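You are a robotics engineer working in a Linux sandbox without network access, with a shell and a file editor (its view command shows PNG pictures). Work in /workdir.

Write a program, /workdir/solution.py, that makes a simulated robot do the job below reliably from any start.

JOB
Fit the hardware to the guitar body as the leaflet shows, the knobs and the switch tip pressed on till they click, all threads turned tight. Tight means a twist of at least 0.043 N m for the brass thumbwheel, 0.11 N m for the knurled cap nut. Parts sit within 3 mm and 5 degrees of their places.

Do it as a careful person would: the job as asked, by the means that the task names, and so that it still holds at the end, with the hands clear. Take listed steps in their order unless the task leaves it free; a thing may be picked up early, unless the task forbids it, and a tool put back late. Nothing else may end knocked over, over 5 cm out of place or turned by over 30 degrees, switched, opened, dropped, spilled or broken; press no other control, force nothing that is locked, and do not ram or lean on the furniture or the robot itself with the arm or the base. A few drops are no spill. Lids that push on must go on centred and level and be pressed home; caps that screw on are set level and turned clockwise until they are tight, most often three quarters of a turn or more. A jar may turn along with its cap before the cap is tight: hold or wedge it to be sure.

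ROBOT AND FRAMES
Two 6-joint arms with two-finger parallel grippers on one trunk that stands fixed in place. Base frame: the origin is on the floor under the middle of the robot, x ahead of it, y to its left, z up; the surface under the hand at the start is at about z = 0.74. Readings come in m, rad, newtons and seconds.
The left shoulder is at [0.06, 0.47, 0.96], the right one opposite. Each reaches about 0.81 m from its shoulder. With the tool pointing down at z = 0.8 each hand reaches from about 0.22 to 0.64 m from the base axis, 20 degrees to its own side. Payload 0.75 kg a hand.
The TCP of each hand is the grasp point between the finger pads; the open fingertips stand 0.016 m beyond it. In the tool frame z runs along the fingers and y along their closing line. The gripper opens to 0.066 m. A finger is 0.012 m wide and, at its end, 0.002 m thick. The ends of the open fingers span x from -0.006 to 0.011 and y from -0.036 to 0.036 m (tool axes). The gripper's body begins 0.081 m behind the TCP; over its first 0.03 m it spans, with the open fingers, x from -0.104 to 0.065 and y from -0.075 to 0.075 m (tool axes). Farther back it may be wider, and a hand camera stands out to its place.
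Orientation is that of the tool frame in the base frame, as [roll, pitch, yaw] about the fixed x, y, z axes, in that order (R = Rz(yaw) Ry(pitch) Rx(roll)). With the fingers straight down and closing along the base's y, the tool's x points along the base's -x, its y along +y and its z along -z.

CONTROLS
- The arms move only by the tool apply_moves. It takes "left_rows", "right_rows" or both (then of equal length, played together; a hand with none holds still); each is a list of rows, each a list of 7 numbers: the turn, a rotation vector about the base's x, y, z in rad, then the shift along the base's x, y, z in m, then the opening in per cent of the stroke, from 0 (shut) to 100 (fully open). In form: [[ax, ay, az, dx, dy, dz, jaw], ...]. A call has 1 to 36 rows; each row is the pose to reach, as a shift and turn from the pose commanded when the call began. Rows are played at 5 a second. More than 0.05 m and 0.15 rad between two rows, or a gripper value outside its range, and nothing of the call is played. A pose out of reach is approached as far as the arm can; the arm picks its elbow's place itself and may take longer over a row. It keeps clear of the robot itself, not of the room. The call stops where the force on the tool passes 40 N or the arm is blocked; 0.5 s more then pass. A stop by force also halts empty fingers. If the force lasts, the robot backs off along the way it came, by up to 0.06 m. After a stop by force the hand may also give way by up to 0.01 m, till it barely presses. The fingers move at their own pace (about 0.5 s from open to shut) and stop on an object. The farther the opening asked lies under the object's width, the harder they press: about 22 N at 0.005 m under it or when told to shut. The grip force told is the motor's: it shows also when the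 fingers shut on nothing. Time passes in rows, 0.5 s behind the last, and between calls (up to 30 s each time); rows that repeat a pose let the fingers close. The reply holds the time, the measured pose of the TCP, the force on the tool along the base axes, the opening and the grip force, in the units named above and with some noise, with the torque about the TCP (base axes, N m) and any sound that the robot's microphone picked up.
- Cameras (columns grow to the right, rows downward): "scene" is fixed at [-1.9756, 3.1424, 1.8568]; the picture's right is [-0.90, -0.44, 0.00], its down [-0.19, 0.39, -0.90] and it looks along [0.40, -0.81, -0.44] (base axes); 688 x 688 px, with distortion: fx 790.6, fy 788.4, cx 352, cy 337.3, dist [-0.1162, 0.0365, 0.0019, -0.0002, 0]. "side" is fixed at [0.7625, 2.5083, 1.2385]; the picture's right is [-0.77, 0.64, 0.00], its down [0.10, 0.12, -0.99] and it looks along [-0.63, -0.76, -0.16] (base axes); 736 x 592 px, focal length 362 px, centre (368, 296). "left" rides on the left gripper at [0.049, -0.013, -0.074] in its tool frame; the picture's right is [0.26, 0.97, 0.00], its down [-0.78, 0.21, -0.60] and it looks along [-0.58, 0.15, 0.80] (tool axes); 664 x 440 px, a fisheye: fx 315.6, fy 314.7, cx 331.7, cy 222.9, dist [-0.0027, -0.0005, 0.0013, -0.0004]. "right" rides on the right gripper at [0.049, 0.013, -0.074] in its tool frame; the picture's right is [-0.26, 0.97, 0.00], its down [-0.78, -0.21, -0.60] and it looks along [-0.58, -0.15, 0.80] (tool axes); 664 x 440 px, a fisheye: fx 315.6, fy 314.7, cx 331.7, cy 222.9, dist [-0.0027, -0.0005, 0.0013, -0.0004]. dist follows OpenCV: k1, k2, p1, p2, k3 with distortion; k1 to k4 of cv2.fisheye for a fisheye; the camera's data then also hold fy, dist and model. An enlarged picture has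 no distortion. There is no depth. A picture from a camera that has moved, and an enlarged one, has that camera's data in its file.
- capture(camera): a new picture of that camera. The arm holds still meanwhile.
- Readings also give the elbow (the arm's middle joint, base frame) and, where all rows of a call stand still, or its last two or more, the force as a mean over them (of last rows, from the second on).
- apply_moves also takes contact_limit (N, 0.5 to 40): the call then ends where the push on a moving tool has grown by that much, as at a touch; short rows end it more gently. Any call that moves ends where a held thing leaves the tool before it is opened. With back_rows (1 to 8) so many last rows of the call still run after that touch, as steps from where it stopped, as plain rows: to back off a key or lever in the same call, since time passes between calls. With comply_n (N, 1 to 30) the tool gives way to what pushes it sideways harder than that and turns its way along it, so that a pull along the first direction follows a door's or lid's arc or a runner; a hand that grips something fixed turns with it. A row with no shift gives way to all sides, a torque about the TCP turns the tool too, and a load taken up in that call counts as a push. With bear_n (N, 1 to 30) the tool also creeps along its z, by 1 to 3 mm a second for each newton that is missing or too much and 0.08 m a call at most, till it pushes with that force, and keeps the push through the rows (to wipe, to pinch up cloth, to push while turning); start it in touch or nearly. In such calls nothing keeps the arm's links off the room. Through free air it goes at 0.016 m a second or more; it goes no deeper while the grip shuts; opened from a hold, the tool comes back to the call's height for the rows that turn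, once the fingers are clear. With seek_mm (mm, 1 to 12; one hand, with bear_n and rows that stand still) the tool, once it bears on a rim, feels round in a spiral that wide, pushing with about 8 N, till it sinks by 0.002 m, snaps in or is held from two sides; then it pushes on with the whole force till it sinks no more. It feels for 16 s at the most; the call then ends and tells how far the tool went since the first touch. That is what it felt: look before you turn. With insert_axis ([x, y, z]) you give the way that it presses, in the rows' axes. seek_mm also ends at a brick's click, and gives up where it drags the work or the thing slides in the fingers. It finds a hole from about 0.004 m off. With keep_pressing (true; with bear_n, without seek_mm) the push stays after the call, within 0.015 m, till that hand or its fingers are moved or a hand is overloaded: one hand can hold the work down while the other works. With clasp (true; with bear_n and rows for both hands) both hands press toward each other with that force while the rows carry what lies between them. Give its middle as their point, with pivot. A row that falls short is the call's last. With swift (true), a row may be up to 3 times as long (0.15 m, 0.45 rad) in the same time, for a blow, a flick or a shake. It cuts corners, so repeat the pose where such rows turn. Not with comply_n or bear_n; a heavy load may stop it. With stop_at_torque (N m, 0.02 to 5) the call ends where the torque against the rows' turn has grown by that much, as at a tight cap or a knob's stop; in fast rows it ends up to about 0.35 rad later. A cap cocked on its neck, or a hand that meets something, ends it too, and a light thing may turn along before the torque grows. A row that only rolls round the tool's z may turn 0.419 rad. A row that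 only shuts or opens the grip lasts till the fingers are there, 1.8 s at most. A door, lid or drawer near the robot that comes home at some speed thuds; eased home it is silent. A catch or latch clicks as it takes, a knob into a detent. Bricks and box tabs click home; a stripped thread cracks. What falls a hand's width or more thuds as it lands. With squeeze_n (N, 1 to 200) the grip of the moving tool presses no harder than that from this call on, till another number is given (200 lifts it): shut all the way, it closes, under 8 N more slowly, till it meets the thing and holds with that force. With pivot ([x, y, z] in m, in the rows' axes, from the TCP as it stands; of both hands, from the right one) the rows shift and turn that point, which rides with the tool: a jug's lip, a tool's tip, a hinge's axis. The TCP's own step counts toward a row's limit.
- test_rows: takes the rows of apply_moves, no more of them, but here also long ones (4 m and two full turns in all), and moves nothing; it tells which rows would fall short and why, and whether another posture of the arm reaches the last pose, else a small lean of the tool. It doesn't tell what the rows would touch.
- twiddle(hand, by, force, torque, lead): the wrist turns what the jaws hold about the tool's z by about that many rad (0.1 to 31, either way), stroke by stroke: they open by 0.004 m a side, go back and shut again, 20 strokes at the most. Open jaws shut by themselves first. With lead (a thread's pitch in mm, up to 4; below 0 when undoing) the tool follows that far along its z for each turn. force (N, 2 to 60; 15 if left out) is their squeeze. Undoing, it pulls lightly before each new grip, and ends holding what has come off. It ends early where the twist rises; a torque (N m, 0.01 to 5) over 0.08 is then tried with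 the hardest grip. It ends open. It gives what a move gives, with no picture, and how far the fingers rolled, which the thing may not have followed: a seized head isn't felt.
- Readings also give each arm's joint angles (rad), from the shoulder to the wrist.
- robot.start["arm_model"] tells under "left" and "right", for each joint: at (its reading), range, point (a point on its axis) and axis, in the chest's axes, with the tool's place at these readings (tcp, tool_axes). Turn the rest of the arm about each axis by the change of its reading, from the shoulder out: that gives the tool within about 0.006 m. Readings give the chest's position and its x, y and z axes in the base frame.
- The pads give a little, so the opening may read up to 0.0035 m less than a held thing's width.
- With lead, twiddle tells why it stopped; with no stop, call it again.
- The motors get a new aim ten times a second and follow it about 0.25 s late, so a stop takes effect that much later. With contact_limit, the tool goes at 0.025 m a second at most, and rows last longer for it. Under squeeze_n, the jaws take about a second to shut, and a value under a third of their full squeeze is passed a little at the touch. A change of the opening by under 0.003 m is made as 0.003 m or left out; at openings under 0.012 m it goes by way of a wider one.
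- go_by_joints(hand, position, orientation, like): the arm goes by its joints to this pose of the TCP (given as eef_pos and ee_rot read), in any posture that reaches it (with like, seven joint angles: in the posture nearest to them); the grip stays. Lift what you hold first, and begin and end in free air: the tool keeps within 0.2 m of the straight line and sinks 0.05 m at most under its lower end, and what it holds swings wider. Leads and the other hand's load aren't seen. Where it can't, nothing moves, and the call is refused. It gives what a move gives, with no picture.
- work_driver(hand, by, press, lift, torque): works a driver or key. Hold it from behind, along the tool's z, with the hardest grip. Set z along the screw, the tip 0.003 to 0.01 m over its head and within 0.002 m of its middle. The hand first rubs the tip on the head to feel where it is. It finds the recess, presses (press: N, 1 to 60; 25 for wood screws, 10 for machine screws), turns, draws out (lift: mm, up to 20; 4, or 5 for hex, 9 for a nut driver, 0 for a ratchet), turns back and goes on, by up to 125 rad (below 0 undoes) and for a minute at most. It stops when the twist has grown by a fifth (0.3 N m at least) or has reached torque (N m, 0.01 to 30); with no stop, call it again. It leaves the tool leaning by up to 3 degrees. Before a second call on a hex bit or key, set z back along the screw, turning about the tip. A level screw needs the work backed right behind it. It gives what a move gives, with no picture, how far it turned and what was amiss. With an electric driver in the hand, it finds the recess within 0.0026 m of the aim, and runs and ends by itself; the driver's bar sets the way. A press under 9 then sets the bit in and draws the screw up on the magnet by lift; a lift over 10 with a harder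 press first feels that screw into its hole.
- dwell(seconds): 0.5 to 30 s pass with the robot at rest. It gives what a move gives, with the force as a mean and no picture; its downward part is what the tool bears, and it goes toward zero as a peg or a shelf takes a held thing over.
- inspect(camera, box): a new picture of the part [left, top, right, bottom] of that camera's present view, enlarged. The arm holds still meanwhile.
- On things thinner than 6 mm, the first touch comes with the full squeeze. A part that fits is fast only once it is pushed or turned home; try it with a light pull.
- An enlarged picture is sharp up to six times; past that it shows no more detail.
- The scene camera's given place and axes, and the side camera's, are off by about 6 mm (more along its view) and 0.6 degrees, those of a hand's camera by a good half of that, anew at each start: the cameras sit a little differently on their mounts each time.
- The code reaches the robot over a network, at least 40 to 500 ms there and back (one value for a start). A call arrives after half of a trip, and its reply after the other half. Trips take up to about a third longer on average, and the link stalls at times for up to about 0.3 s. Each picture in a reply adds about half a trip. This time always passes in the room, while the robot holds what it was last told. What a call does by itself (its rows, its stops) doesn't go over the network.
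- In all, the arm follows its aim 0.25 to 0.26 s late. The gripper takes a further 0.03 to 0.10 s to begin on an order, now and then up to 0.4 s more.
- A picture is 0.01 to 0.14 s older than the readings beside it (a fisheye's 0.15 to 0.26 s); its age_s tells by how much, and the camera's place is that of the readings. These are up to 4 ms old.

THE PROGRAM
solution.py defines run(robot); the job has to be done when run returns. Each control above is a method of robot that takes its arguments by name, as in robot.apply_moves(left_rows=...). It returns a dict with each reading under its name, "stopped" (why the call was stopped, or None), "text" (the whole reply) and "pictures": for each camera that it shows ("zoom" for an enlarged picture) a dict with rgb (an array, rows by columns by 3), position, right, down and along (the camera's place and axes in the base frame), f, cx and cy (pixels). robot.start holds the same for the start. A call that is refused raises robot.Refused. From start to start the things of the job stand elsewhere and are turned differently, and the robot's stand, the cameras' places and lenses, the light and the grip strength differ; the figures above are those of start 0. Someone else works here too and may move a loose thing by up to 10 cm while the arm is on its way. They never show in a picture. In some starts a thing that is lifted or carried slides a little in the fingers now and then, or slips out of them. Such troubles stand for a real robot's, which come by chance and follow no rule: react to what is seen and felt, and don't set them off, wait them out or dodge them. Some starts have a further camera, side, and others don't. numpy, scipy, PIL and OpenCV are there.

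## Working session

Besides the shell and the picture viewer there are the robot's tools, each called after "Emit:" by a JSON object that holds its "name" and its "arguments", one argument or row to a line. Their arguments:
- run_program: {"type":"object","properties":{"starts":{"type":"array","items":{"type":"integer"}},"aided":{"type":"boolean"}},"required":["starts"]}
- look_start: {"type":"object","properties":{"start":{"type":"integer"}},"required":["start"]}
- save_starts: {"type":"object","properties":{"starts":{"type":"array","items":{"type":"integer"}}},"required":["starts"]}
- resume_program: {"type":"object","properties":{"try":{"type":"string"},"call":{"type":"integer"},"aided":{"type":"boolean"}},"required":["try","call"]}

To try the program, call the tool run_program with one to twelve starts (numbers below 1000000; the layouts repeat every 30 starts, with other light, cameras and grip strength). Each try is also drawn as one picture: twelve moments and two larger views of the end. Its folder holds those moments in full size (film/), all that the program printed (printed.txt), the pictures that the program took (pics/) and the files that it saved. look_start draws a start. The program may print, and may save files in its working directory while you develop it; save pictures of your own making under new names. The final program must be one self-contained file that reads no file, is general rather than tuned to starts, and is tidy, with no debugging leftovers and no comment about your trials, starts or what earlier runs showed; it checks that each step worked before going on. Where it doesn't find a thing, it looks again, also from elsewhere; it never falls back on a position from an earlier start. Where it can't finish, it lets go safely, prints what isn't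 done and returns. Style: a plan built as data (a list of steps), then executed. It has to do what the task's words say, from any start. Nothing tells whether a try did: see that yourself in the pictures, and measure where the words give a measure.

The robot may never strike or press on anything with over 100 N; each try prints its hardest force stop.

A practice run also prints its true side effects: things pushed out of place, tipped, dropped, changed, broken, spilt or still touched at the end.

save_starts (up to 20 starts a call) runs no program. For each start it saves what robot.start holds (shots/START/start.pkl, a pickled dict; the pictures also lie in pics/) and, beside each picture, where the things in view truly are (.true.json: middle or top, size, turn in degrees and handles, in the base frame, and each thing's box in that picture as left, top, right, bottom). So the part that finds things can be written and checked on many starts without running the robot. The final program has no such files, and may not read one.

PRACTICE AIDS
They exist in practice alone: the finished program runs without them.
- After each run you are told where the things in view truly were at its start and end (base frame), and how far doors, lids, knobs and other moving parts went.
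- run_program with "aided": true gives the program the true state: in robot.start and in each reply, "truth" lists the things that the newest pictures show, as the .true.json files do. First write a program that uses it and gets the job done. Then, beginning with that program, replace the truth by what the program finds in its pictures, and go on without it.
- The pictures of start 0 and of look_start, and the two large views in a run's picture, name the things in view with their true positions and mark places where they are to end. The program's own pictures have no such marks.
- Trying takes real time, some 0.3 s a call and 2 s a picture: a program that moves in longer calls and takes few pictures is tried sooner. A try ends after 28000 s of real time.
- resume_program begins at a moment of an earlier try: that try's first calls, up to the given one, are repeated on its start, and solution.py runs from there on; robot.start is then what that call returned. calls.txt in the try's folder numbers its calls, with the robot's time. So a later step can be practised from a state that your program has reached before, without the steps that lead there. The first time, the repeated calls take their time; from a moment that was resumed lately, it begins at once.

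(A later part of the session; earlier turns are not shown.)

View /tmp/m416b.png

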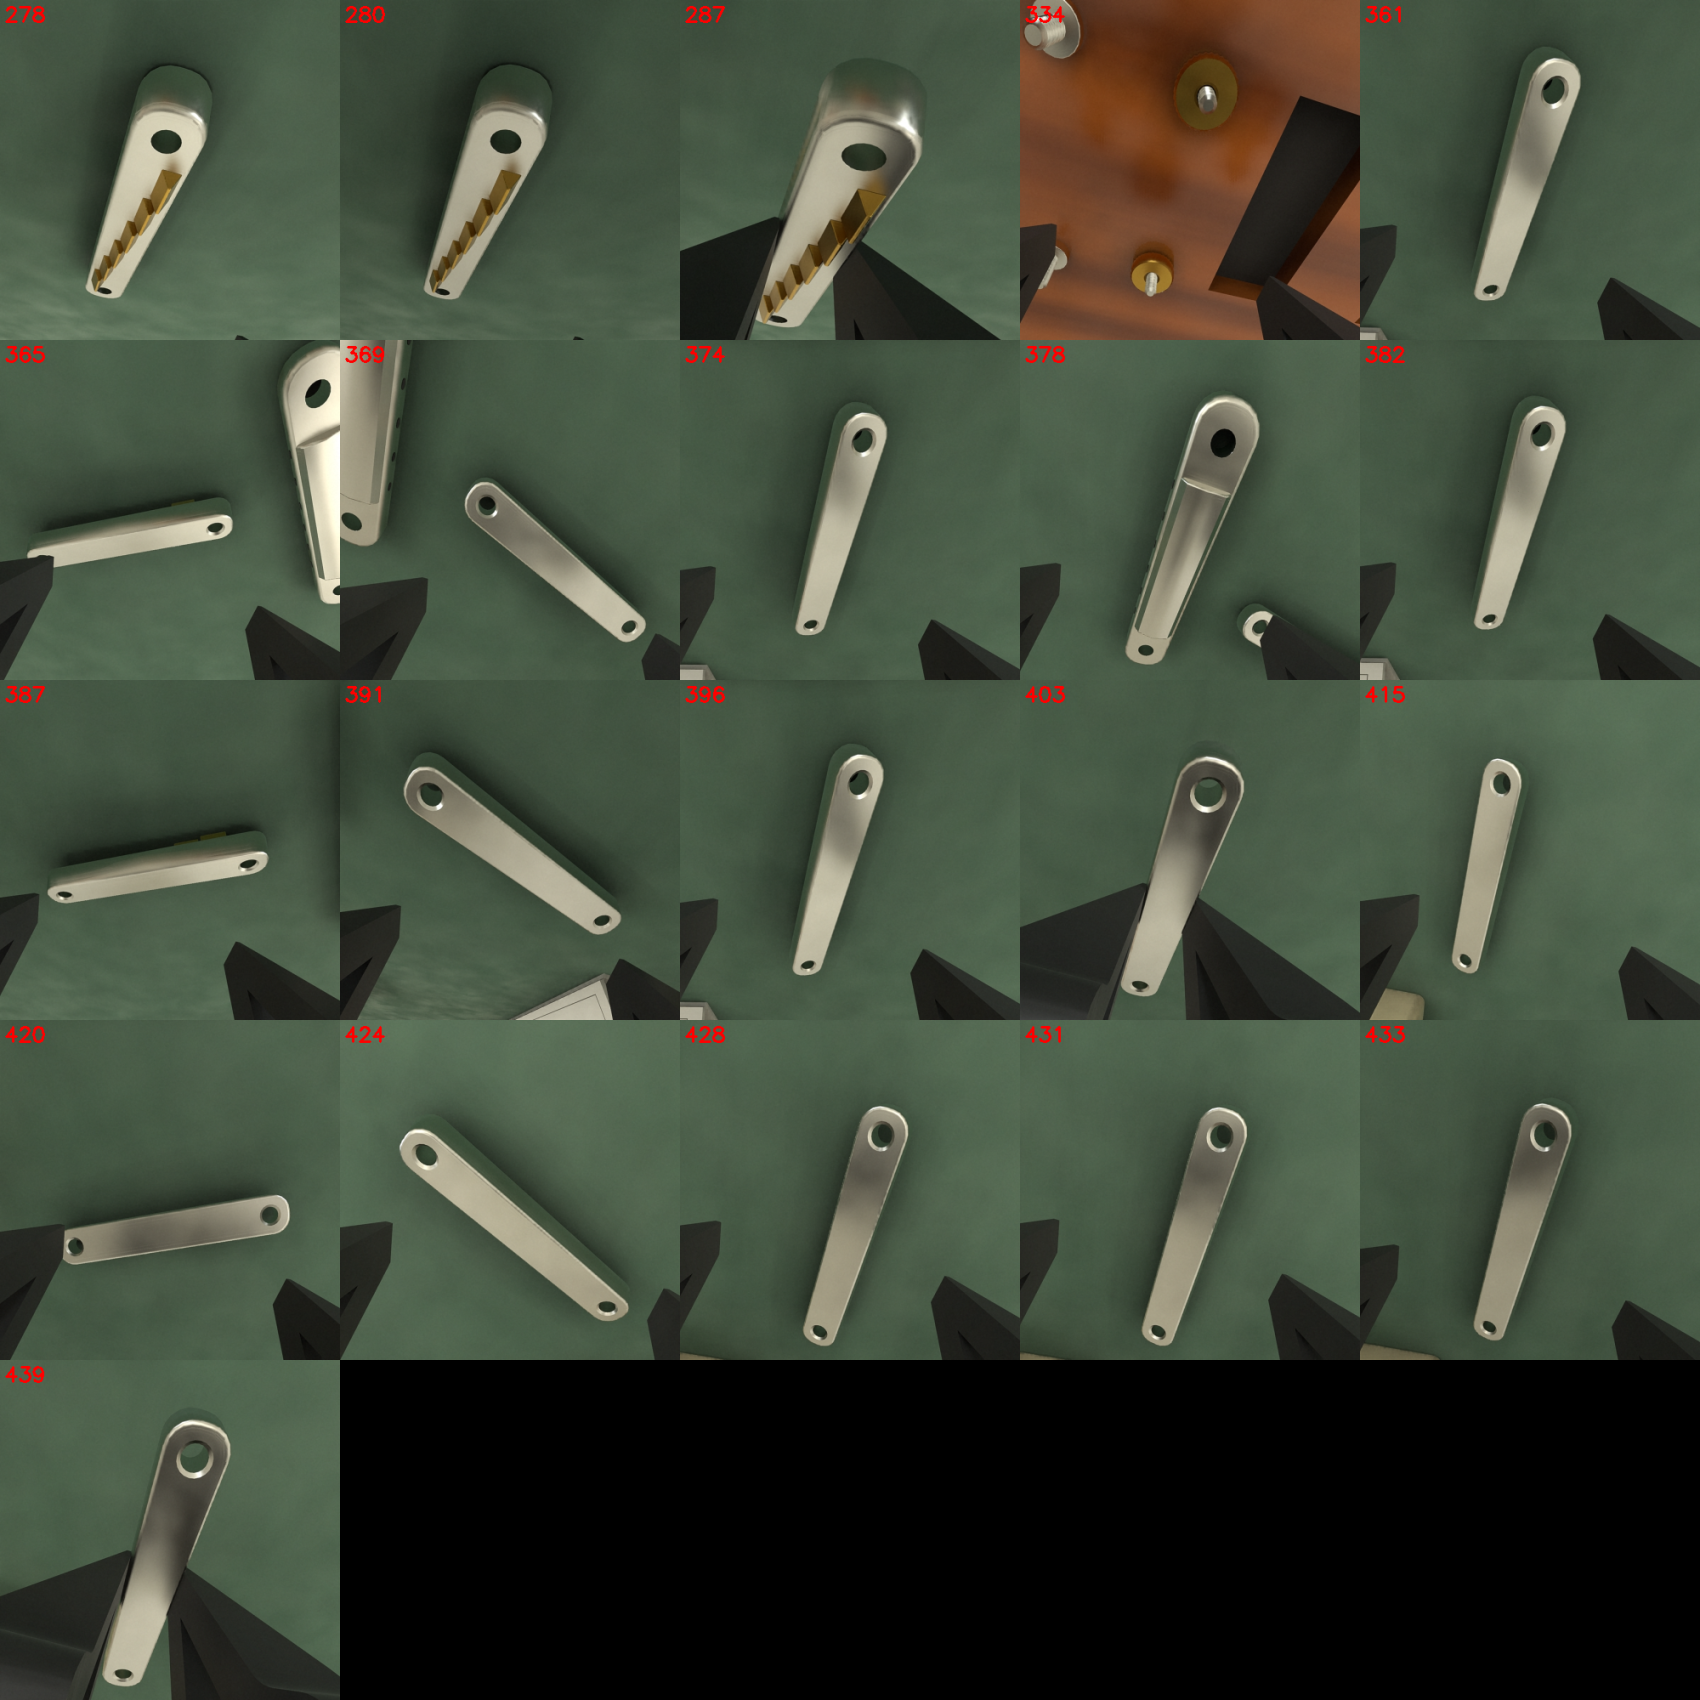

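```bash
cd /workdir; cat src/80_job.py src/70_grasp.py
```

```text
# ---------------------------------------------------------------- looking about and handling parts
# Poses are given for the right arm and mirrored for the left one.

PARKED = (0.28, -0.40, -0.15, 0.0)
SURVEY_VIEWS = [(0.30, -0.40, -0.25, 0.0), (0.57, -0.45, 0.0, -0.3), (0.47, -0.30, -0.25, 0.3),
                (0.32, -0.25, -0.25, 0.3), (0.27, -0.05, -0.25, 0.3)]
SEARCH_VIEWS = [(0.32, -0.06, -0.2, 0.0), (0.42, -0.2, 0.0, 0.8), (0.26, -0.15, -0.25, 0.5)]
GUITAR_VIEWS = [(0.0, 0.0, 0.13, 0.17), (0.2, 1.2, 0.09, 0.17), (0.6, 0.3, 0.02, 0.15)]
GUITAR_FEATURES = np.array([(-120, -120, 0), (50, -110, 20), (50, 110, 0), (-100, 30, 0), (-50, 110, 0)]) * MM
GOOD_MERIT, POOR_MERIT = 0.6, 0.38


class Bench:
    """Both arms, and what they know of the table."""

    def __init__(self, robot):
        self.mishaps = (Trouble, robot.Refused, ValueError, cv2.error)     # the last two: fits that fail
        self.arms = {side: Arm(robot, side) for side in ("left", "right")}
        self.tracker = Tracker(list(self.arms.values()))
        self.scene = Scene(self.tracker)
        for arm in self.arms.values():
            arm.off_walls = self.scene.off_walls
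        self.arm = None
        self.failed_grasps, self.false_parts = [], []
        self.kept_clear = np.zeros(GRID_X.shape, bool)

    def view(self, arm, x, y, lean, azimuth):
        return leaning((x, y * arm.mirror, 1.0), lean, azimuth * arm.mirror)

    def park(self, arm):
        arm.rise()
        arm.jump(self.view(arm, *PARKED))

    def use(self, side):
        """Work with one arm; the other one gets out of its way."""
        if self.arm not in (None, self.arms[side]):
            self.park(self.arm)
        self.arm = self.arms[side]
        return self.arm

    def wide_picture(self, tool):
        arm = self.arm
        if arm.jaw < STROKE:
            arm.rise()
            arm.grip(STROKE, 2)
        arm.travel(self.scene.off_walls(arm.drawn_in(tool)))
        return arm.look()

    def search_guitar(self):
        """Find the guitar by its outline, wherever it lies."""
        for view in SEARCH_VIEWS:
            picture = self.wide_picture(self.view(self.arm, *view))
            for place, guess in guitar_guesses(picture)[:12:4]:
                self.tracker.restart(place)
                if self.tracker.observe(self.arm, picture, guess) is not None:
                    return
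        raise Trouble("the guitar body can't be found")

    def glance_at_guitar(self, *in_the_way):
        """The guitar's pose as the arm sees it from where it is, past some parts; or None."""
        arm = self.arm
        picture = arm.look(carry(self.tracker.guitar, GUITAR_FEATURES))
        for part in list(in_the_way) + ([arm.held.seen_from(arm.tool)] if arm.held else []):
            picture.blockers.append(carry(inverse(arm.camera), part.envelope))
        self.tracker.loosen(0.1 * MM, 0.03 * DEG)
        guitar = self.tracker.observe(arm, picture)
        if guitar is None:
            spread = self.tracker.spread.copy()
            self.tracker.loosen(6 * MM, 2 * DEG)
            guitar = self.tracker.observe(arm, picture)
            if guitar is None:
                self.tracker.spread = spread
        return guitar

    def study_guitar(self, views=GUITAR_VIEWS):
        """Look at the guitar from several sides, which also tells the arm's joint errors."""
        arm = self.arm
        for lean, azimuth, ahead, distance in views:
            middle = carry(self.tracker.guitar, GUITAR_FEATURES.mean(0))
            tool = leaning(middle, lean, azimuth * arm.mirror) @ pose((ahead, 0, -distance))
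            arm.travel(arm.drawn_in(pose(X * max(0, 0.3 - tool[0, 3])) @ tool))
            if self.glance_at_guitar() is None:
                self.search_guitar()

    def survey(self):
        return [self.wide_picture(self.view(self.arm, *view)) for view in SURVEY_VIEWS]

    def look_about(self, place, *pictures):
        """Chart the neighbourhood of a place anew, and what further pictures show."""
        azimuth = self.arm.bearing(place)
        tools = [leaning((*place[:2], 1.0), -0.1, azimuth + twist) @ pose(0.1 * X) for twist in (0.6, -0.6)]
        tools = [pose(X * max(0, 0.27 - tool[0, 3])) @ tool for tool in tools]
        self.scene.update([*pictures, *map(self.wide_picture, tools)])

    def misses(self, guess):
        """How often a part was looked for in vain at a guess's place."""
        return sum(norm((guess.middle - place)[:2]) < 12 * MM for place in self.false_parts)

    def confirmed(self, guess, grasp=None):
        """What really lies where a part was seen. If nothing does, it may have been moved: look about."""
        part = self.examine(guess, grasp)
        if part is None:
            if not self.misses(guess):
                self.look_about(guess.middle)
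            self.false_parts.append(guess.middle)
        return part

    def candidate(self, kind):
        """The loose part of a kind to go for: the surest, then one on the guitar, then the nearest."""
        def rank(part):
            on_table = part.middle[2] < TABLE_Z + BODY_HEIGHT - CAVITY_DEPTH / 2
            distance = norm(part.middle - self.arms[kind.side].shoulder)
            return max(0, GOOD_MERIT - part.merit) + 0.15 * self.misses(part), on_table, distance

        return min((part for part in self.scene.loose if part.kind is kind), key=rank, default=None)

    def find(self, kind, choose):
        """A loose part of a kind, examined closely. choose(part) gives the grasp to look from, if any."""
        try:
            for side in [None] + sorted(self.arms, key=lambda side: side != kind.side):
                if side:
                    self.scene.missing = kind
                    self.use(side)
                    self.look_about(self.tracker.guitar[:3, 3], *self.survey())
                for guess in islice(iter(lambda: self.candidate(kind), None), 5):
                    part = self.confirmed(guess, choose(guess))
                    if part and part.kind is kind:
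                        return part
        finally:
            self.scene.missing = None
        raise Trouble(f"no {kind.name} can be found")

    def any_grasp(self, part):
        """Take up the arm that best reaches a part, and give its best grasp if it has one."""
        room = Room(self.scene.heights(part))
        sides = sorted(self.arms, key=lambda side: side != part.kind.side)
        for side in sides:
            for grasp in room.grasps(self.arms[side], part, self.failed_grasps):
                self.use(side)
                return grasp
        self.use(min(sides, key=lambda side: norm(part.middle - self.arms[side].shoulder)))
        return None

    def hover(self, tool):
        return self.arm.drawn_in(Room(self.scene.heights()).hover(tool))

    def close_picture(self, part, tool):
        arm = self.arm
        arm.jaw = STROKE
        arm.travel(self.hover(tool))
        return arm.look(part.surroundings(12 * MM))

    def from_aside(self, part, azimuth, leans):
        """Tool poses at a part, one from either side of an azimuth, over which the arm can hover."""
        for twist in (1.1, -1.1):
            tools = (leaning(part.middle + Z * 8 * MM, lean, azimuth + twist) @ pose(-Z * FINGER_TIP)
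                     for lean in leans)
            yield from islice((tool for tool in tools if self.arm.reaches(raised(tool, HOVER))), 1)

    def examine(self, guess, grasp=None, least=POOR_MERIT):
        """What really lies where a part was seen, or None; doubtful cases get more views."""
        if grasp:
            self.use(guess.kind.side)
        else:
            grasp = self.any_grasp(guess) or Grasp(22 * DEG, self.arm.bearing(guess.middle) - guess.heading)
        floors = self.scene.floors_at(guess)
        pictures = [self.close_picture(guess, grasp.tool(guess))]
        pool = readings(pictures[0], guess, floors)[:3]
        part = pool[0]
        uneven = len(floors) > 1 and guess.kind is not WHEEL
        if part.merit > POOR_MERIT and (part.tilt > 8 * DEG or part.merit < GOOD_MERIT or uneven):
            for tool in self.from_aside(part, guess.heading + grasp.twist, LEANS[LEANS >= 0]):
                pictures.append(self.close_picture(part, tool))
                pool += readings(pictures[-1], guess, floors)[:2]
            part = agreed(pictures, pool)
        self.scene.strike(guess)
        if part.merit < least or self.scene.in_fitted(part):
            return None
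        if part.kind is WHEEL and part.frame[:3, 2] @ guess.frame[:3, 2] < 0:     # its faces look alike
            part = part.turned_over()
        self.scene.enter(part)
        return part

    def pick(self, part, grasp):
        """Take a part and lift it. Returns whether that worked."""
        arm, seen = self.arm, part
        way = difference(self.hover(grasp.tool(part)), arm.tool)
        if norm(way[:3]) > 8 * MM or norm(way[3:]) > 0.12:
            picture = self.close_picture(part, grasp.tool(part))
            seen = refined(picture, slid(picture, part, part.kind.edges, 3 * MM), (1.5 * MM, 2.5 * DEG))
            if seen.merit < min(POOR_MERIT, part.merit - 0.25):
                return False
        tool = grasp.tool(seen)
        arm.grip(grasp.opening(seen), 2)
        arm.move(arm.drawn_in(raised(tool, 0.7 * HOVER)), 12 * MM)
        miss = arm.settle(tool, 1.2 * MM, 0.8 * MM)
        if norm(miss[:3]) < 3.5 * MM:
            if arm.stands_on_something(miss):
                arm.move(raised(arm.tool, 0.8 * MM))
            arm.grip(0)
        if not -4 * MM < arm.width - seen.width < 2 * MM:
            self.failed_grasps.append(tool)
            self.let_go(grasp.opening(seen))
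            return False
        self.scene.strike(part)
        arm.held = grasp.held(seen, arm.tool)
        self.leave_if_stuck()
        arm.move(arm.drawn_in(raised(arm.tool, 0.04)), 12 * MM)
        self.look_in_hand()
        return True

    def leave_if_stuck(self):
        """Let go of a held part that is fast on a pin, rather than pull the guitar up by it."""
        arm = self.arm
        part = arm.held.seen_from(arm.tool)
        pins = carry(self.tracker.guitar, [pin.place for pin in PINS.values()])
        on_pin = part.kind.round and any(norm((part.middle - pin)[:2]) < 5 * MM for pin in pins)
        if on_pin and arm.holds_fast():
            self.let_go()
            self.scene.enter(part)
            raise Stuck(f"the {part.kind.name} is fast on a pin")

    def look_in_hand(self):
        arm = self.arm
        part = arm.held.seen_from(arm.tool)
        seen = in_hand(arm.look(part.surroundings(5 * MM)), part, arm.tool)
        if seen.merit > POOR_MERIT:
            arm.held = seen.seen_from(inverse(arm.tool))

    def let_go(self, opening=None, heeled=False):
        """Ease off, open the fingers a little and lift the hand clear."""
        arm = self.arm
        at_ease = arm.aim(arm.joints, 0)
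        arm.play([at_ease])
        arm.held, arm.jaw = None, opening or min(arm.width + 10 * MM, STROKE)
        self.tracker.loosen(1 * MM, 0.3 * DEG)
        arm.play([at_ease] * 3)
        if heeled:
            arm.move(arm.drawn_in(backed_off(arm.tool)), 10 * MM)
        arm.move(arm.drawn_in(raised(arm.tool, HOVER)), 10 * MM)

    def put_down(self, lean=None):
        """Put the held part on a bare place, with a lean of the hand or else as upright as it can be."""
        arm = self.arm
        if lean is None:
            lean = levelling_lean(arm.held)
        tool = Room(self.scene.heights()).put_down(arm, arm.held, lean, self.kept_clear)
        if tool is None:
            raise Trouble(f"there is no room for the {arm.held.kind.name}")
        arm.travel(arm.drawn_in(raised(tool, 15 * MM)))
        heeled = abs(tool[2, 1]) > 0.5
        arm.move(raised(tool, -(3 if heeled else 1) * MM), 5 * MM)
        part = arm.held.seen_from(arm.tool)
        self.let_go(heeled=heeled)
        self.scene.enter(part)

    def restage(self, part):
        """Move a part to a handy place, and nearer to upright if it is not."""
        self.any_grasp(part)
        arm, room = self.arm, Room(self.scene.heights(part))
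        righting = [(grasp, righting_lean(part, grasp))
                    for grasp in room.grasps(arm, part, self.failed_grasps,
                                             lambda grasp: righting_lean(part, grasp) is not None)
                    if room.crowding(grasp.tool(part), grasp.opening(part)) < 8]
        plain = [(grasp, grasp.lean) for grasp in islice(room.grasps(arm, part, self.failed_grasps), 12)]
        if not plain or abs(plain[0][0].askew(part)) > 35 * DEG:
            tool = room.rake(arm, part)
            if tool is not None:
                return self.rake(part, tool)
        for grasp, lean in righting + plain:
            if room.put_down(arm, grasp.held(part, grasp.tool(part)), lean, self.kept_clear) is not None:
                if self.pick(part, grasp):
                    self.put_down(None if part.tilt < 50 * DEG else lean)
                return None
        raise Trouble(f"the {part.kind.name} can't be moved")

    def clear(self, cells):
        """Move the loose parts off some cells."""
        for _ in range(10):
            guesses = [part for part in self.scene.loose if cells[cells_of(part.solid)].any()]
            if not guesses:
                return
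            part = self.confirmed(min(guesses, key=lambda part: part.kind.side != self.arm.side))
            if part:
                self.restage(part)
        raise Trouble("loose parts can't be moved out of the way")

    def rake(self, part, tool):
        """Drag a part nearer with the fingertips, from a pose at which they touch it."""
        arm = self.arm
        arm.travel(arm.drawn_in(raised(tool, HOVER)))
        arm.grip(RAKE_OPENING, 3)
        arm.settle(arm.drawn_in(raised(tool, 8 * MM)), 2 * MM, tries=3)
        arm.move(arm.drawn_in(raised(tool, -4 * MM)), 4 * MM)
        arm.move(pose(-unit(tool[:3, 2] * (1, 1, 0)) * RAKE_WAY) @ raised(tool, -4 * MM), 6 * MM)
        arm.move(raised(arm.tool, HOVER), 10 * MM)
        self.scene.strike(part)
        self.look_about(part.middle)
# ---------------------------------------------------------------- choosing grasps

HOVER = 28 * MM
LEANS = np.array([-37, -25, -15, -8, 0, 8, 15, 22, 29, 36, 43, 50]) * DEG
FINGERTIP_CORNERS = np.array([(-1, 0, 15), (9, 0, 15)]) * MM
FINGER_BACK = np.array([10.3, 0, 8]) * MM
RAKE_OPENING, RAKE_WAY = 6 * MM, 55 * MM


@dataclass
class Grasp:
    """A lean, an azimuth relative to the part's heading and an offset along it toward the wrist."""
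    lean: float
    twist: float
    offset: float = 0.0
    pad_x: float = PAD_X

    def askew(self, part):
        """By how much the closing fingers will turn the part."""
        return 0.0 if part.all_round else wrap(2 * self.twist) / 2

    def opening(self, part):
        return part.width + 14 * MM + 0.03 * abs(self.askew(part))

    def pinch(self, part):
        along = turn(Z * (part.heading + self.twist - self.askew(part))) @ X
        return part.middle - self.offset * along

    def tool(self, part):
        point, bottom = self.pinch(part), part.solid[:, 2].min()
        if part.lying:
            tips = max(bottom + 1.2 * MM, point[2] - (6 if part.kind.round else 1.5) * MM)
        else:
            tips = point[2] - part.kind.middle[2] + part.kind.grip_height
            point[2] = tips + 4 * MM
        tool = leaning(point, self.lean, part.heading + self.twist) @ pose((-self.pad_x, 0, -FINGER_TIP))
        return tool @ pose(Z * (carry(tool, FINGERTIP_CORNERS)[:, 2].min() - tips) / np.cos(self.lean))

    def held(self, part, tool):
        """The part in the frame of a tool that has shut on it, and so centred it and turned it square."""
        held = part.seen_from(inverse(tool))
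        pinch = carry(inverse(tool), self.pinch(part))
        if part.kind.round:
            square = turn_onto(held.frame[:3, 2], held.frame[:3, 2] * (1, 0, 1))
        else:
            across = held.frame[:3, 2 if part.lying else 1]
            square = turn_onto(across, Y * np.sign(across[1]))
        return held.seen_from(pose(pinch * (1, 0, 1), square) @ pose(-pinch))


def grasps_of(part):
    """All grasps of a part, each with a cost that is the higher the less sure it is."""
    if part.all_round:
        shapes = [(twist, 0, 0) for twist in around(24)]
    elif part.kind.round:
        shapes = [(end + skew * DEG, 0, abs(skew) / 15) for end in (0, np.pi) for skew in (0, 15, -15)]
    else:
        shapes = [(end + skew * DEG, offset * MM, offset / 15 + abs(skew) / 12) for end, skew, offset
                  in product((0, np.pi), (0, 15, -15, 30, -30, 42, -42), (0, 8, 19, 30))]
    return [(cost + abs(lean) * (2 if lean > 0 else 2.5), Grasp(lean, twist, offset))
            for twist, offset, cost in shapes for lean in LEANS]


def much_alike(tool, other):
    """Whether two tool poses are much the same grasp."""
    return norm(difference(tool, other) * (25, 25, 0, 1, 1, 1)) < 0.6


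class Room:
    """The heights of the things on the table, for trying out poses of a hand."""

    def __init__(self, heights):
        self.heights = np.float32(heights)
        self.for_fingers = grown(self.heights, 2 * MM)
        self.surely_solid = -grown(-self.heights, 2 * MM) - 4 * MM
        self.for_body = grown(self.heights, 10 * MM) + 6 * MM

    def crowding(self, tool, *widths):
        """How many points of the fingers might touch something; infinite if the hand is sure to."""
        body = carry(tool, BODY_POINTS)
        fingers = carry(tool, np.vstack([finger_points(width) for width in widths]))
        if (body[:, 2] < self.for_body[cells_of(body)]).any() or (
                fingers[:, 2] < self.surely_solid[cells_of(fingers)]).any():
            return np.inf
        return np.clip((self.for_fingers[cells_of(fingers)] - fingers[:, 2]) / (3 * MM), 0, 1).sum()

    def kept_off(self, tool):
        """A tool pose moved toward the middle of the table as far as the hand would else hit something."""
        trials = (pose(inward(tool) * shift) @ tool for shift in np.arange(20) * 10 * MM)
        return next((trial for trial in trials if self.crowding(trial, STROKE) < np.inf), tool)

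    def hover(self, tool):
        """The lowest pose over a tool pose at which the wide open fingers are clear of everything."""
        lifts = HOVER + np.arange(9) * 8 * MM
        tool = raised(self.kept_off(raised(tool, lifts[-1])), -lifts[-1])
        return raised(tool, next((lift for lift in lifts if self.crowding(
            raised(tool, lift - 8 * MM), STROKE, STROKE / 2) < 1), lifts[-1]))

    def grasps(self, arm, part, failed=(), wanted=lambda grasp: True):
        """The grasps of a part that an arm may reach, best first. failed holds tool poses to shun."""
        ranked = []
        for cost, grasp in grasps_of(part):
            tool = grasp.tool(part) if wanted(grasp) else None
            if tool is not None and arm.spare_reach(tool) > 2 * MM:
                cost += 0.06 * self.crowding(tool, part.width, grasp.opening(part))
                cost += 0.15 * abs(wrap(part.heading + grasp.twist - arm.bearing(part.middle)))
                cost += 0.6 * np.clip(1 - arm.spare_reach(tool) / (12 * MM), 0, 1)
                cost += 0.8 * sum(much_alike(other, tool) for other in failed)
                ranked.append((cost, grasp))
        return (grasp for cost, grasp in sorted(ranked, key=lambda pair: pair[0])
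                if cost < np.inf and arm.reaches(grasp.tool(part)))

    def spins(self, arm, held, seat, spare):
        """The turns about a seat's upright at which an arm can put a held part there, best first."""
        ranked = []
        for spin in around(24 if held.kind.round else 2):
            tool = seat @ flat_pose(0, 0, 0, spin) @ inverse(held.frame)
            if arm.spare_reach(raised(tool, 15 * MM)) > spare:
                width = 2 * held.kind.half_width
                cost = 0.2 * self.crowding(raised(tool, 2 * MM), width, width + 8 * MM)
                cost += abs(wrap(np.arctan2(-tool[0, 1], tool[1, 1]) - arm.bearing(seat[:3, 3])))
                ranked.append((cost, spin, tool))
        return (spin for cost, spin, tool in sorted(ranked, key=lambda entry: entry[0])
                if cost < 4 and arm.reaches(tool))

    def spots(self, arm, kind, shunned):
        """Bare places, handy for an arm, where a part can be put down, best first."""
        bare = np.uint8((self.heights < TABLE_Z + MM) & ~shunned)
        space = cv2.distanceTransform(bare, cv2.DIST_L2, 5) * CELL - kind.half_length
        cost = np.hypot(GRID_X - 0.43, GRID_Y + 0.4 * arm.mirror) + 4 * np.maximum(0, 45 * MM - space)
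        cost[space < 15 * MM] = np.inf
        for _ in range(6):
            cell = np.unravel_index(cost.argmin(), cost.shape)
            if cost[cell] < np.inf:
                yield np.array([GRID_X[cell], GRID_Y[cell], TABLE_Z])
            cost[np.hypot(GRID_X - GRID_X[cell], GRID_Y - GRID_Y[cell]) < 0.05] = np.inf

    def put_down(self, arm, held, lean, shunned):
        """A tool pose with the given lean that puts a held part on a bare place, or None.

        A long part that is not upright is rolled toward that by heeling the hand over."""
        def awkwardness(twist):
            part = held.seen_from(leaning((0, 0, 0), lean, twist))
            if held.kind.round:
                return 0.3 * abs(twist) + part.lying * abs(wrap(part.heading - np.pi))
            return 0.3 * abs(twist) + abs(wrap(2 * part.heading)) / 2

        for (heel, drop), spot in product(righting_heels(held), self.spots(arm, held.kind, shunned)):
            opening = np.ptp(held.envelope[:, 1]) + 10 * MM * (heel == 0)
            for twist in sorted(np.arange(-6, 7) * 0.4, key=awkwardness):
                rotation = (leaning(spot, lean, arm.bearing(spot) + twist, heel) @ held.frame)[:3, :3]
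                tool = held.kind.resting(spot, rotation, TABLE_Z) @ inverse(held.frame)
                lowest = min(carry(tool, finger_points(opening))[:, 2].min() - 1 * MM,
                             carry(tool, BODY_POINTS)[:, 2].min() - 6.5 * MM)
                tool = raised(tool, max(0, TABLE_Z - lowest))
                clear = self.crowding(tool, opening) + (heel and self.crowding(backed_off(tool), opening)) < 1
                if clear and lowest > TABLE_Z - drop and arm.reaches(tool, 8 * MM):
                    return tool
        return None

    def rake(self, arm, part):
        """A tool pose with the backs of the fingertips on a part's far edge, to drag it nearer; or None."""
        for twists in ((0, 0.25, -0.25), (0.7, -0.7, 1.2, -1.2)):
            for lean, twist in product(LEANS[-4:], twists):
                azimuth = arm.bearing(part.middle) + twist
                ahead, along = turn(Z * azimuth) @ X, part.frame[:3, 0] * (not part.kind.round)
                end = part.middle - along * np.copysign(0.8 * part.kind.half_length, along @ ahead)
                edge = end + ahead * part.width / 2 / max(0.5, norm(np.cross(along, ahead)), part.kind.round)
                tool = leaning((*edge[:2], part.solid[:, 2].max()), lean, azimuth) @ pose(-FINGER_BACK)
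                if arm.reaches(tool, 2 * MM) and all(
                        self.crowding(pose(-ahead * way) @ tool, RAKE_OPENING) < 3
                        for way in (0, RAKE_WAY / 2, RAKE_WAY)):
                    return tool
        return None


def backed_off(tool):
    """A leaning or heeled tool pose drawn back level, to get a finger out from under a part."""
    return pose(-unit(tool[:3, 2] * (1, 1, 0)) * HOVER) @ tool


def righting_heels(held):
    """Heels of the hand that roll a held long part toward upright, with the drop allowed at each."""
    heels = []
    if not held.kind.round and held.frame[2, 2] > -0.5:
        heels = [(62, 25), (56, 25)] if held.frame[2, 2] > 0.5 else [(50, 3), (46, 3)]
    return [(np.copysign(heel, held.frame[1, 2]) * DEG, drop * MM) for heel, drop in heels + [(0, 25)]]


def levelling_lean(held):
    """The lean of the hand at which a held round part stands upright, or a long one lies level."""
    length, _, up = held.frame[:3, :3].T
    lean = np.arctan2(-up[0], -up[2]) if held.kind.round else np.arctan(-length[2] / length[0])
    return np.clip(lean, LEANS[0], LEANS[-1]) if abs(lean) < 65 * DEG else 0.0


def righting_lean(part, grasp):
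    """The lean at which a grasp puts a part down a quarter turn nearer to upright, if it can."""
    if not part.kind.round or part.tilt < 50 * DEG:
        return None
    swing = np.sign(np.cos(grasp.twist)) if part.lying else -np.sign(grasp.lean)
    lean = np.clip(grasp.lean + swing * np.pi / 2, LEANS[0], LEANS[-1])
    return lean if abs(lean - grasp.lean) > 75 * DEG else None
```

```bash
cd /workdir; ls runs | tr '\n' ' '; echo; grep -il "heel" runs/*/printed.txt | head -20; cat dev/util.py; for n in 396 403 415; do cat runs/034_start416/pics/${n}_zoom.json | head -c 700; echo; done; sed -n 365,440p runs/034_start416/calls.txt | tr '\n' ';'
```

```text
003_start1 004_start0 005_start0 006_start0 007_start0 007_start10 007_start2 007_start9 008_start0 008_start2 008_start5 008_start7 009_start0 010_start0 010_start1 010_start2 010_start20 010_start21 010_start7 011_start0 012_start0 013_start120 013_start150 013_start180 013_start210 013_start240 013_start30 013_start60 013_start90 014_start124 014_start154 014_start184 014_start34 014_start4 014_start64 014_start94 015_start124 015_start154 015_start184 015_start34 015_start4 015_start64 015_start94 016_start32 016_start37 016_start38 016_start40 016_start47 016_start51 016_start54 017_start1 018_start1 019_start0 019_start2 019_start21 019_start26 019_start29 019_start3 019_start4 019_start5 019_start7 019_start8 020_start10 020_start12 020_start13 020_start17 020_start2 020_start20 020_start21 020_start24 020_start3 020_start6 020_start7 020_start9 021_start11 021_start14 021_start15 021_start16 021_start18 021_start19 021_start22 021_start23 021_start25 021_start27 021_start28 021_start9 022_start15 022_start17 022_start18 022_start22 022_start24 022_start25 022_start28 022_start9 023_start1 023_start2 023_start3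 023_start4 023_start5 023_start6 024_start31 024_start33 024_start35 024_start36 024_start39 024_start41 025_start15 025_start17 025_start18 025_start9 026_start300 026_start301 026_start302 026_start303 026_start304 026_start305 026_start309 026_start315 026_start317 026_start318 027_start301 027_start302 027_start303 027_start305 028_start303 029_start306 029_start307 029_start308 029_start310 029_start311 029_start312 029_start313 029_start314 029_start316 029_start319 029_start320 029_start321 030_start322 030_start323 030_start324 030_start325 030_start326 030_start327 030_start328 030_start329 030_start600017 030_start70023 030_start80015 030_start90015 034_start328 034_start401 034_start403 034_start404 034_start406 034_start410 034_start416 034_start417 034_start427 034_start428 034_start429 034_start435 
runs/004_start0/printed.txt
runs/011_start0/printed.txt
runs/020_start9/printed.txt
runs/023_start1/printed.txt
runs/023_start4/printed.txt
runs/023_start5/printed.txt
runs/024_start33/printed.txt
runs/024_start39/printed.txt
runs/025_start9/printed.txt
runs/026_start300/printed.txt
runs/026_start301/printed.txt
runs/026_start302/printed.txt
runs/026_start303/printed.txt
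runs/026_start304/printed.txt
runs/026_start305/printed.txt
runs/026_start309/printed.txt
runs/026_start315/printed.txt
runs/026_start317/printed.txt
runs/026_start318/printed.txt
runs/029_start306/printed.txt
import pickle, json, glob, os, sys, time
for _f in sorted(glob.glob('/workdir/src/*.py')): exec(compile(open(_f).read(),_f,'exec'))
np.set_printoptions(suppress=True,linewidth=170,precision=3)
def loadlog(run):
    L=pickle.load(open(f'/workdir/runs/{run}/log.pkl','rb'))
    files={}
    for f in sorted(glob.glob(f'/workdir/runs/{run}/pics/*.png'),key=lambda f:int(os.path.basename(f).split('_')[0])):
        files.setdefault(f.split('_')[-1][:-4],[]).append(f)
    cnt={}
    for name,kw,r in L:
        for k,p in r.get('pictures',{}).items():
            i=cnt.get(k,0); cnt[k]=i+1
            if i<len(files.get(k,[])): p['file']=files[k][i]
    return L
def withrgb(p):
    p=dict(p); p['rgb']=cv2.imread(p['file'])[:,:,::-1]; return p
def campose(p): return pose(p['position'],Rotation.from_matrix(np.array([p['right'],p['down'],p['along']]).T).as_matrix())
def readpose(r,h): return pose(r[h+'_eef_pos'],Rotation.from_euler('xyz',r[h+'_ee_rot']).as_matrix())
def overlay(pic,items=(),sc=1,rot=True,text=None,rad=14):
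    im=cv2.resize(np.clip(pic.image[:,:,::-1],0,255).astype(np.uint8),None,fx=sc,fy=sc,interpolation=cv2.INTER_CUBIC if sc>1 else cv2.INTER_AREA)
    for uv,col in items:
        for u in uv:
            if np.abs(u).max()<5000: cv2.circle(im,tuple(np.round(((u+.5)*sc-.5)*16).astype(int).tolist()),rad,col,-1,cv2.LINE_AA,4)
    if rot: im=np.ascontiguousarray(im[::-1,::-1])
    if text: cv2.putText(im,text,(4,14),0,.45,(0,255,255),1,cv2.LINE_AA)
    return im
def edge_overlay(pic,edges,frame,**kw):
    keep,px,_=project_edges(pic,edges.seen_from(frame))
    return overlay(pic,[(px[keep],(0,255,0)),(px[~keep],(255,0,0))],**kw)
def sheet(ims,cols,out='/tmp/a.png'):
    h=max(i.shape[0] for i in ims);w=max(i.shape[1] for i in ims)
    ims=[cv2.copyMakeBorder(i,0,h-i.shape[0],0,w-i.shape[1],0) for i in ims]
    ims+=[np.zeros_like(ims[0])]*(-len(ims)%cols)
    cv2.imwrite(out,np.vstack([np.hstack(ims[i:i+cols]) for i in range(0,len(ims),cols)]))

def shots(run):
    L=loadlog(run); out=[]
    for i,(n,a,r) in enumerate(L):
        if n=='note' and a[0]=='picture':
            j=i-1
            while L[j][0]=='note': j-=1
            r=L[j][2]; d=dict(a[1]); d.update(run=run,i=j,data=r['pictures'].get('zoom') or r['pictures'][d['side']],truth=r.get('truth')); out.append(d)
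    return out
def aspicture(d,fingers=True):
    return Picture(withrgb(d['data']),d['camera'],[carry(inverse(d['mount']),s) for s in finger_solids(d['width'])] if fingers else [])

KINDS={k.name:k for ks in LOOKALIKES for k in ks}
def lp(d): return d and Part(KINDS[d[0]],d[1],d[2])
def shot(run,call):
    d=[s for s in shots(run) if s['call']==call][0]; p=aspicture(d); p.cloth=d['cloth']; return d,p
def part_overlay(p,part,**kw):
    f=inverse(p.camera)@part.frame
    return edge_overlay(p,part.kind.edges(f),f,**kw)
def restore(run,i):
    s=pickle.load(open(f'/workdir/runs/{run}/state{i}.pkl','rb'))
    S=s['start']
    for p in S['pictures'].values(): p['rgb']=np.zeros((440,664,3))
    class R: start=S; Refused=Exception
    b=Bench(R)
    for k,d in s['arms'].items(): b.arms[k].__dict__.update(d)
    b.arm=b.arms.get(s['arm']); b.tracker.__dict__.update(s['tr']); b.scene.__dict__.update(s['scene']); b.__dict__.update(s['bench'])
    b.tracker.fitted=[lp(p) for p in s['fitted']]; b.scene.loose=[lp(p) for p in s['loose']]
    return b
def arm_at(b,L,s):
    a=b.arms[s['side']]; j=s['i']
    while 'right_eef_pos' not in L[j][2]: j-=1
    a.note(L[j][2]); a.mount=s['mount']; a.cloth=s['cloth']; return a
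def gtrue(s):
    G=[t for t in s['truth'] or [] if t['name']=='guitar body']
    if G: G=G[0]; return flat_pose(G['centre'][0],G['centre'][1],.782,np.radians(G['yaw']+90))@pose((.003,-.018,0))
{"position": [0.6034, 0.3199, 0.8492], "right": [0.1168, 0.9917, -0.0545], "down": [0.6316, -0.0318, 0.7746], "along": [0.7665, -0.1249, -0.63], "f": 614.9, "cx": 278.9, "cy": 585.5, "age_s": 0.215}
{"position": [0.6016, 0.3175, 0.8613], "right": [0.083, 0.9953, -0.0484], "down": [0.6418, -0.0162, 0.7667], "along": [0.7624, -0.0947, -0.6402], "f": 672.8, "cx": 286.0, "cy": 525.6, "age_s": 0.208}
{"position": [0.3923, 0.442, 0.8797], "right": [0.6642, 0.7475, 0.0006], "down": [0.6054, -0.5384, 0.5862], "along": [0.4385, -0.3891, -0.8102], "f": 636.2, "cx": 327.8, "cy": 582.7, "age_s": 0.226}
365 615.7 s apply_moves;366 617.1 s apply_moves;367 620.0 s apply_moves;368 621.9 s go_by_joints;369 623.5 s apply_moves;370 623.6 s inspect;371 632.8 s apply_moves;372 634.4 s go_by_joints;373 636.0 s apply_moves;374 636.1 s inspect;375 645.9 s apply_moves;376 648.4 s go_by_joints;377 650.0 s apply_moves;378 650.1 s inspect;379 661.0 s apply_moves;380 662.6 s go_by_joints;381 664.4 s apply_moves;382 664.5 s inspect;383 667.0 s dwell;384 667.0 s inspect;385 673.2 s apply_moves;386 673.3 s inspect;387 674.4 s apply_moves;388 675.4 s apply_moves;389 676.6 s apply_moves;390 678.0 s apply_moves;391 679.6 s apply_moves;392 679.7 s inspect;393 681.6 s apply_moves;394 684.3 s go_by_joints;395 685.7 s apply_moves;396 685.8 s inspect;397 686.5 s inspect;398 687.7 s apply_moves;399 688.7 s apply_moves;400 689.7 s apply_moves;401 691.5 s apply_moves;402 695.6 s apply_moves;403 696.8 s apply_moves;404 699.2 s apply_moves;405 700.6 s apply_moves;406 703.0 s apply_moves;407 704.4 s apply_moves;408 707.0 s apply_moves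;409 708.4 s apply_moves;410 709.3 s apply_moves;411 711.1 s apply_moves;412 712.6 s apply_moves;413 714.1 s apply_moves;414 714.2 s inspect;415 714.6 s inspect;416 715.9 s apply_moves;417 717.4 s go_by_joints;418 718.8 s apply_moves;419 718.8 s inspect;420 719.1 s inspect;421 720.6 s apply_moves;422 723.2 s go_by_joints;423 724.7 s apply_moves;424 725.0 s inspect;425 725.3 s inspect;426 726.8 s apply_moves;427 728.5 s go_by_joints;428 729.8 s apply_moves;429 731.2 s apply_moves;430 732.6 s apply_moves;431 733.6 s apply_moves;432 734.6 s apply_moves;433 735.6 s apply_moves;434 736.6 s apply_moves;435 738.0 s apply_moves;436 739.0 s apply_moves;437 740.0 s apply_moves;438 741.0 s apply_moves;439 742.0 s apply_moves;440 743.0 s apply_moves;
```

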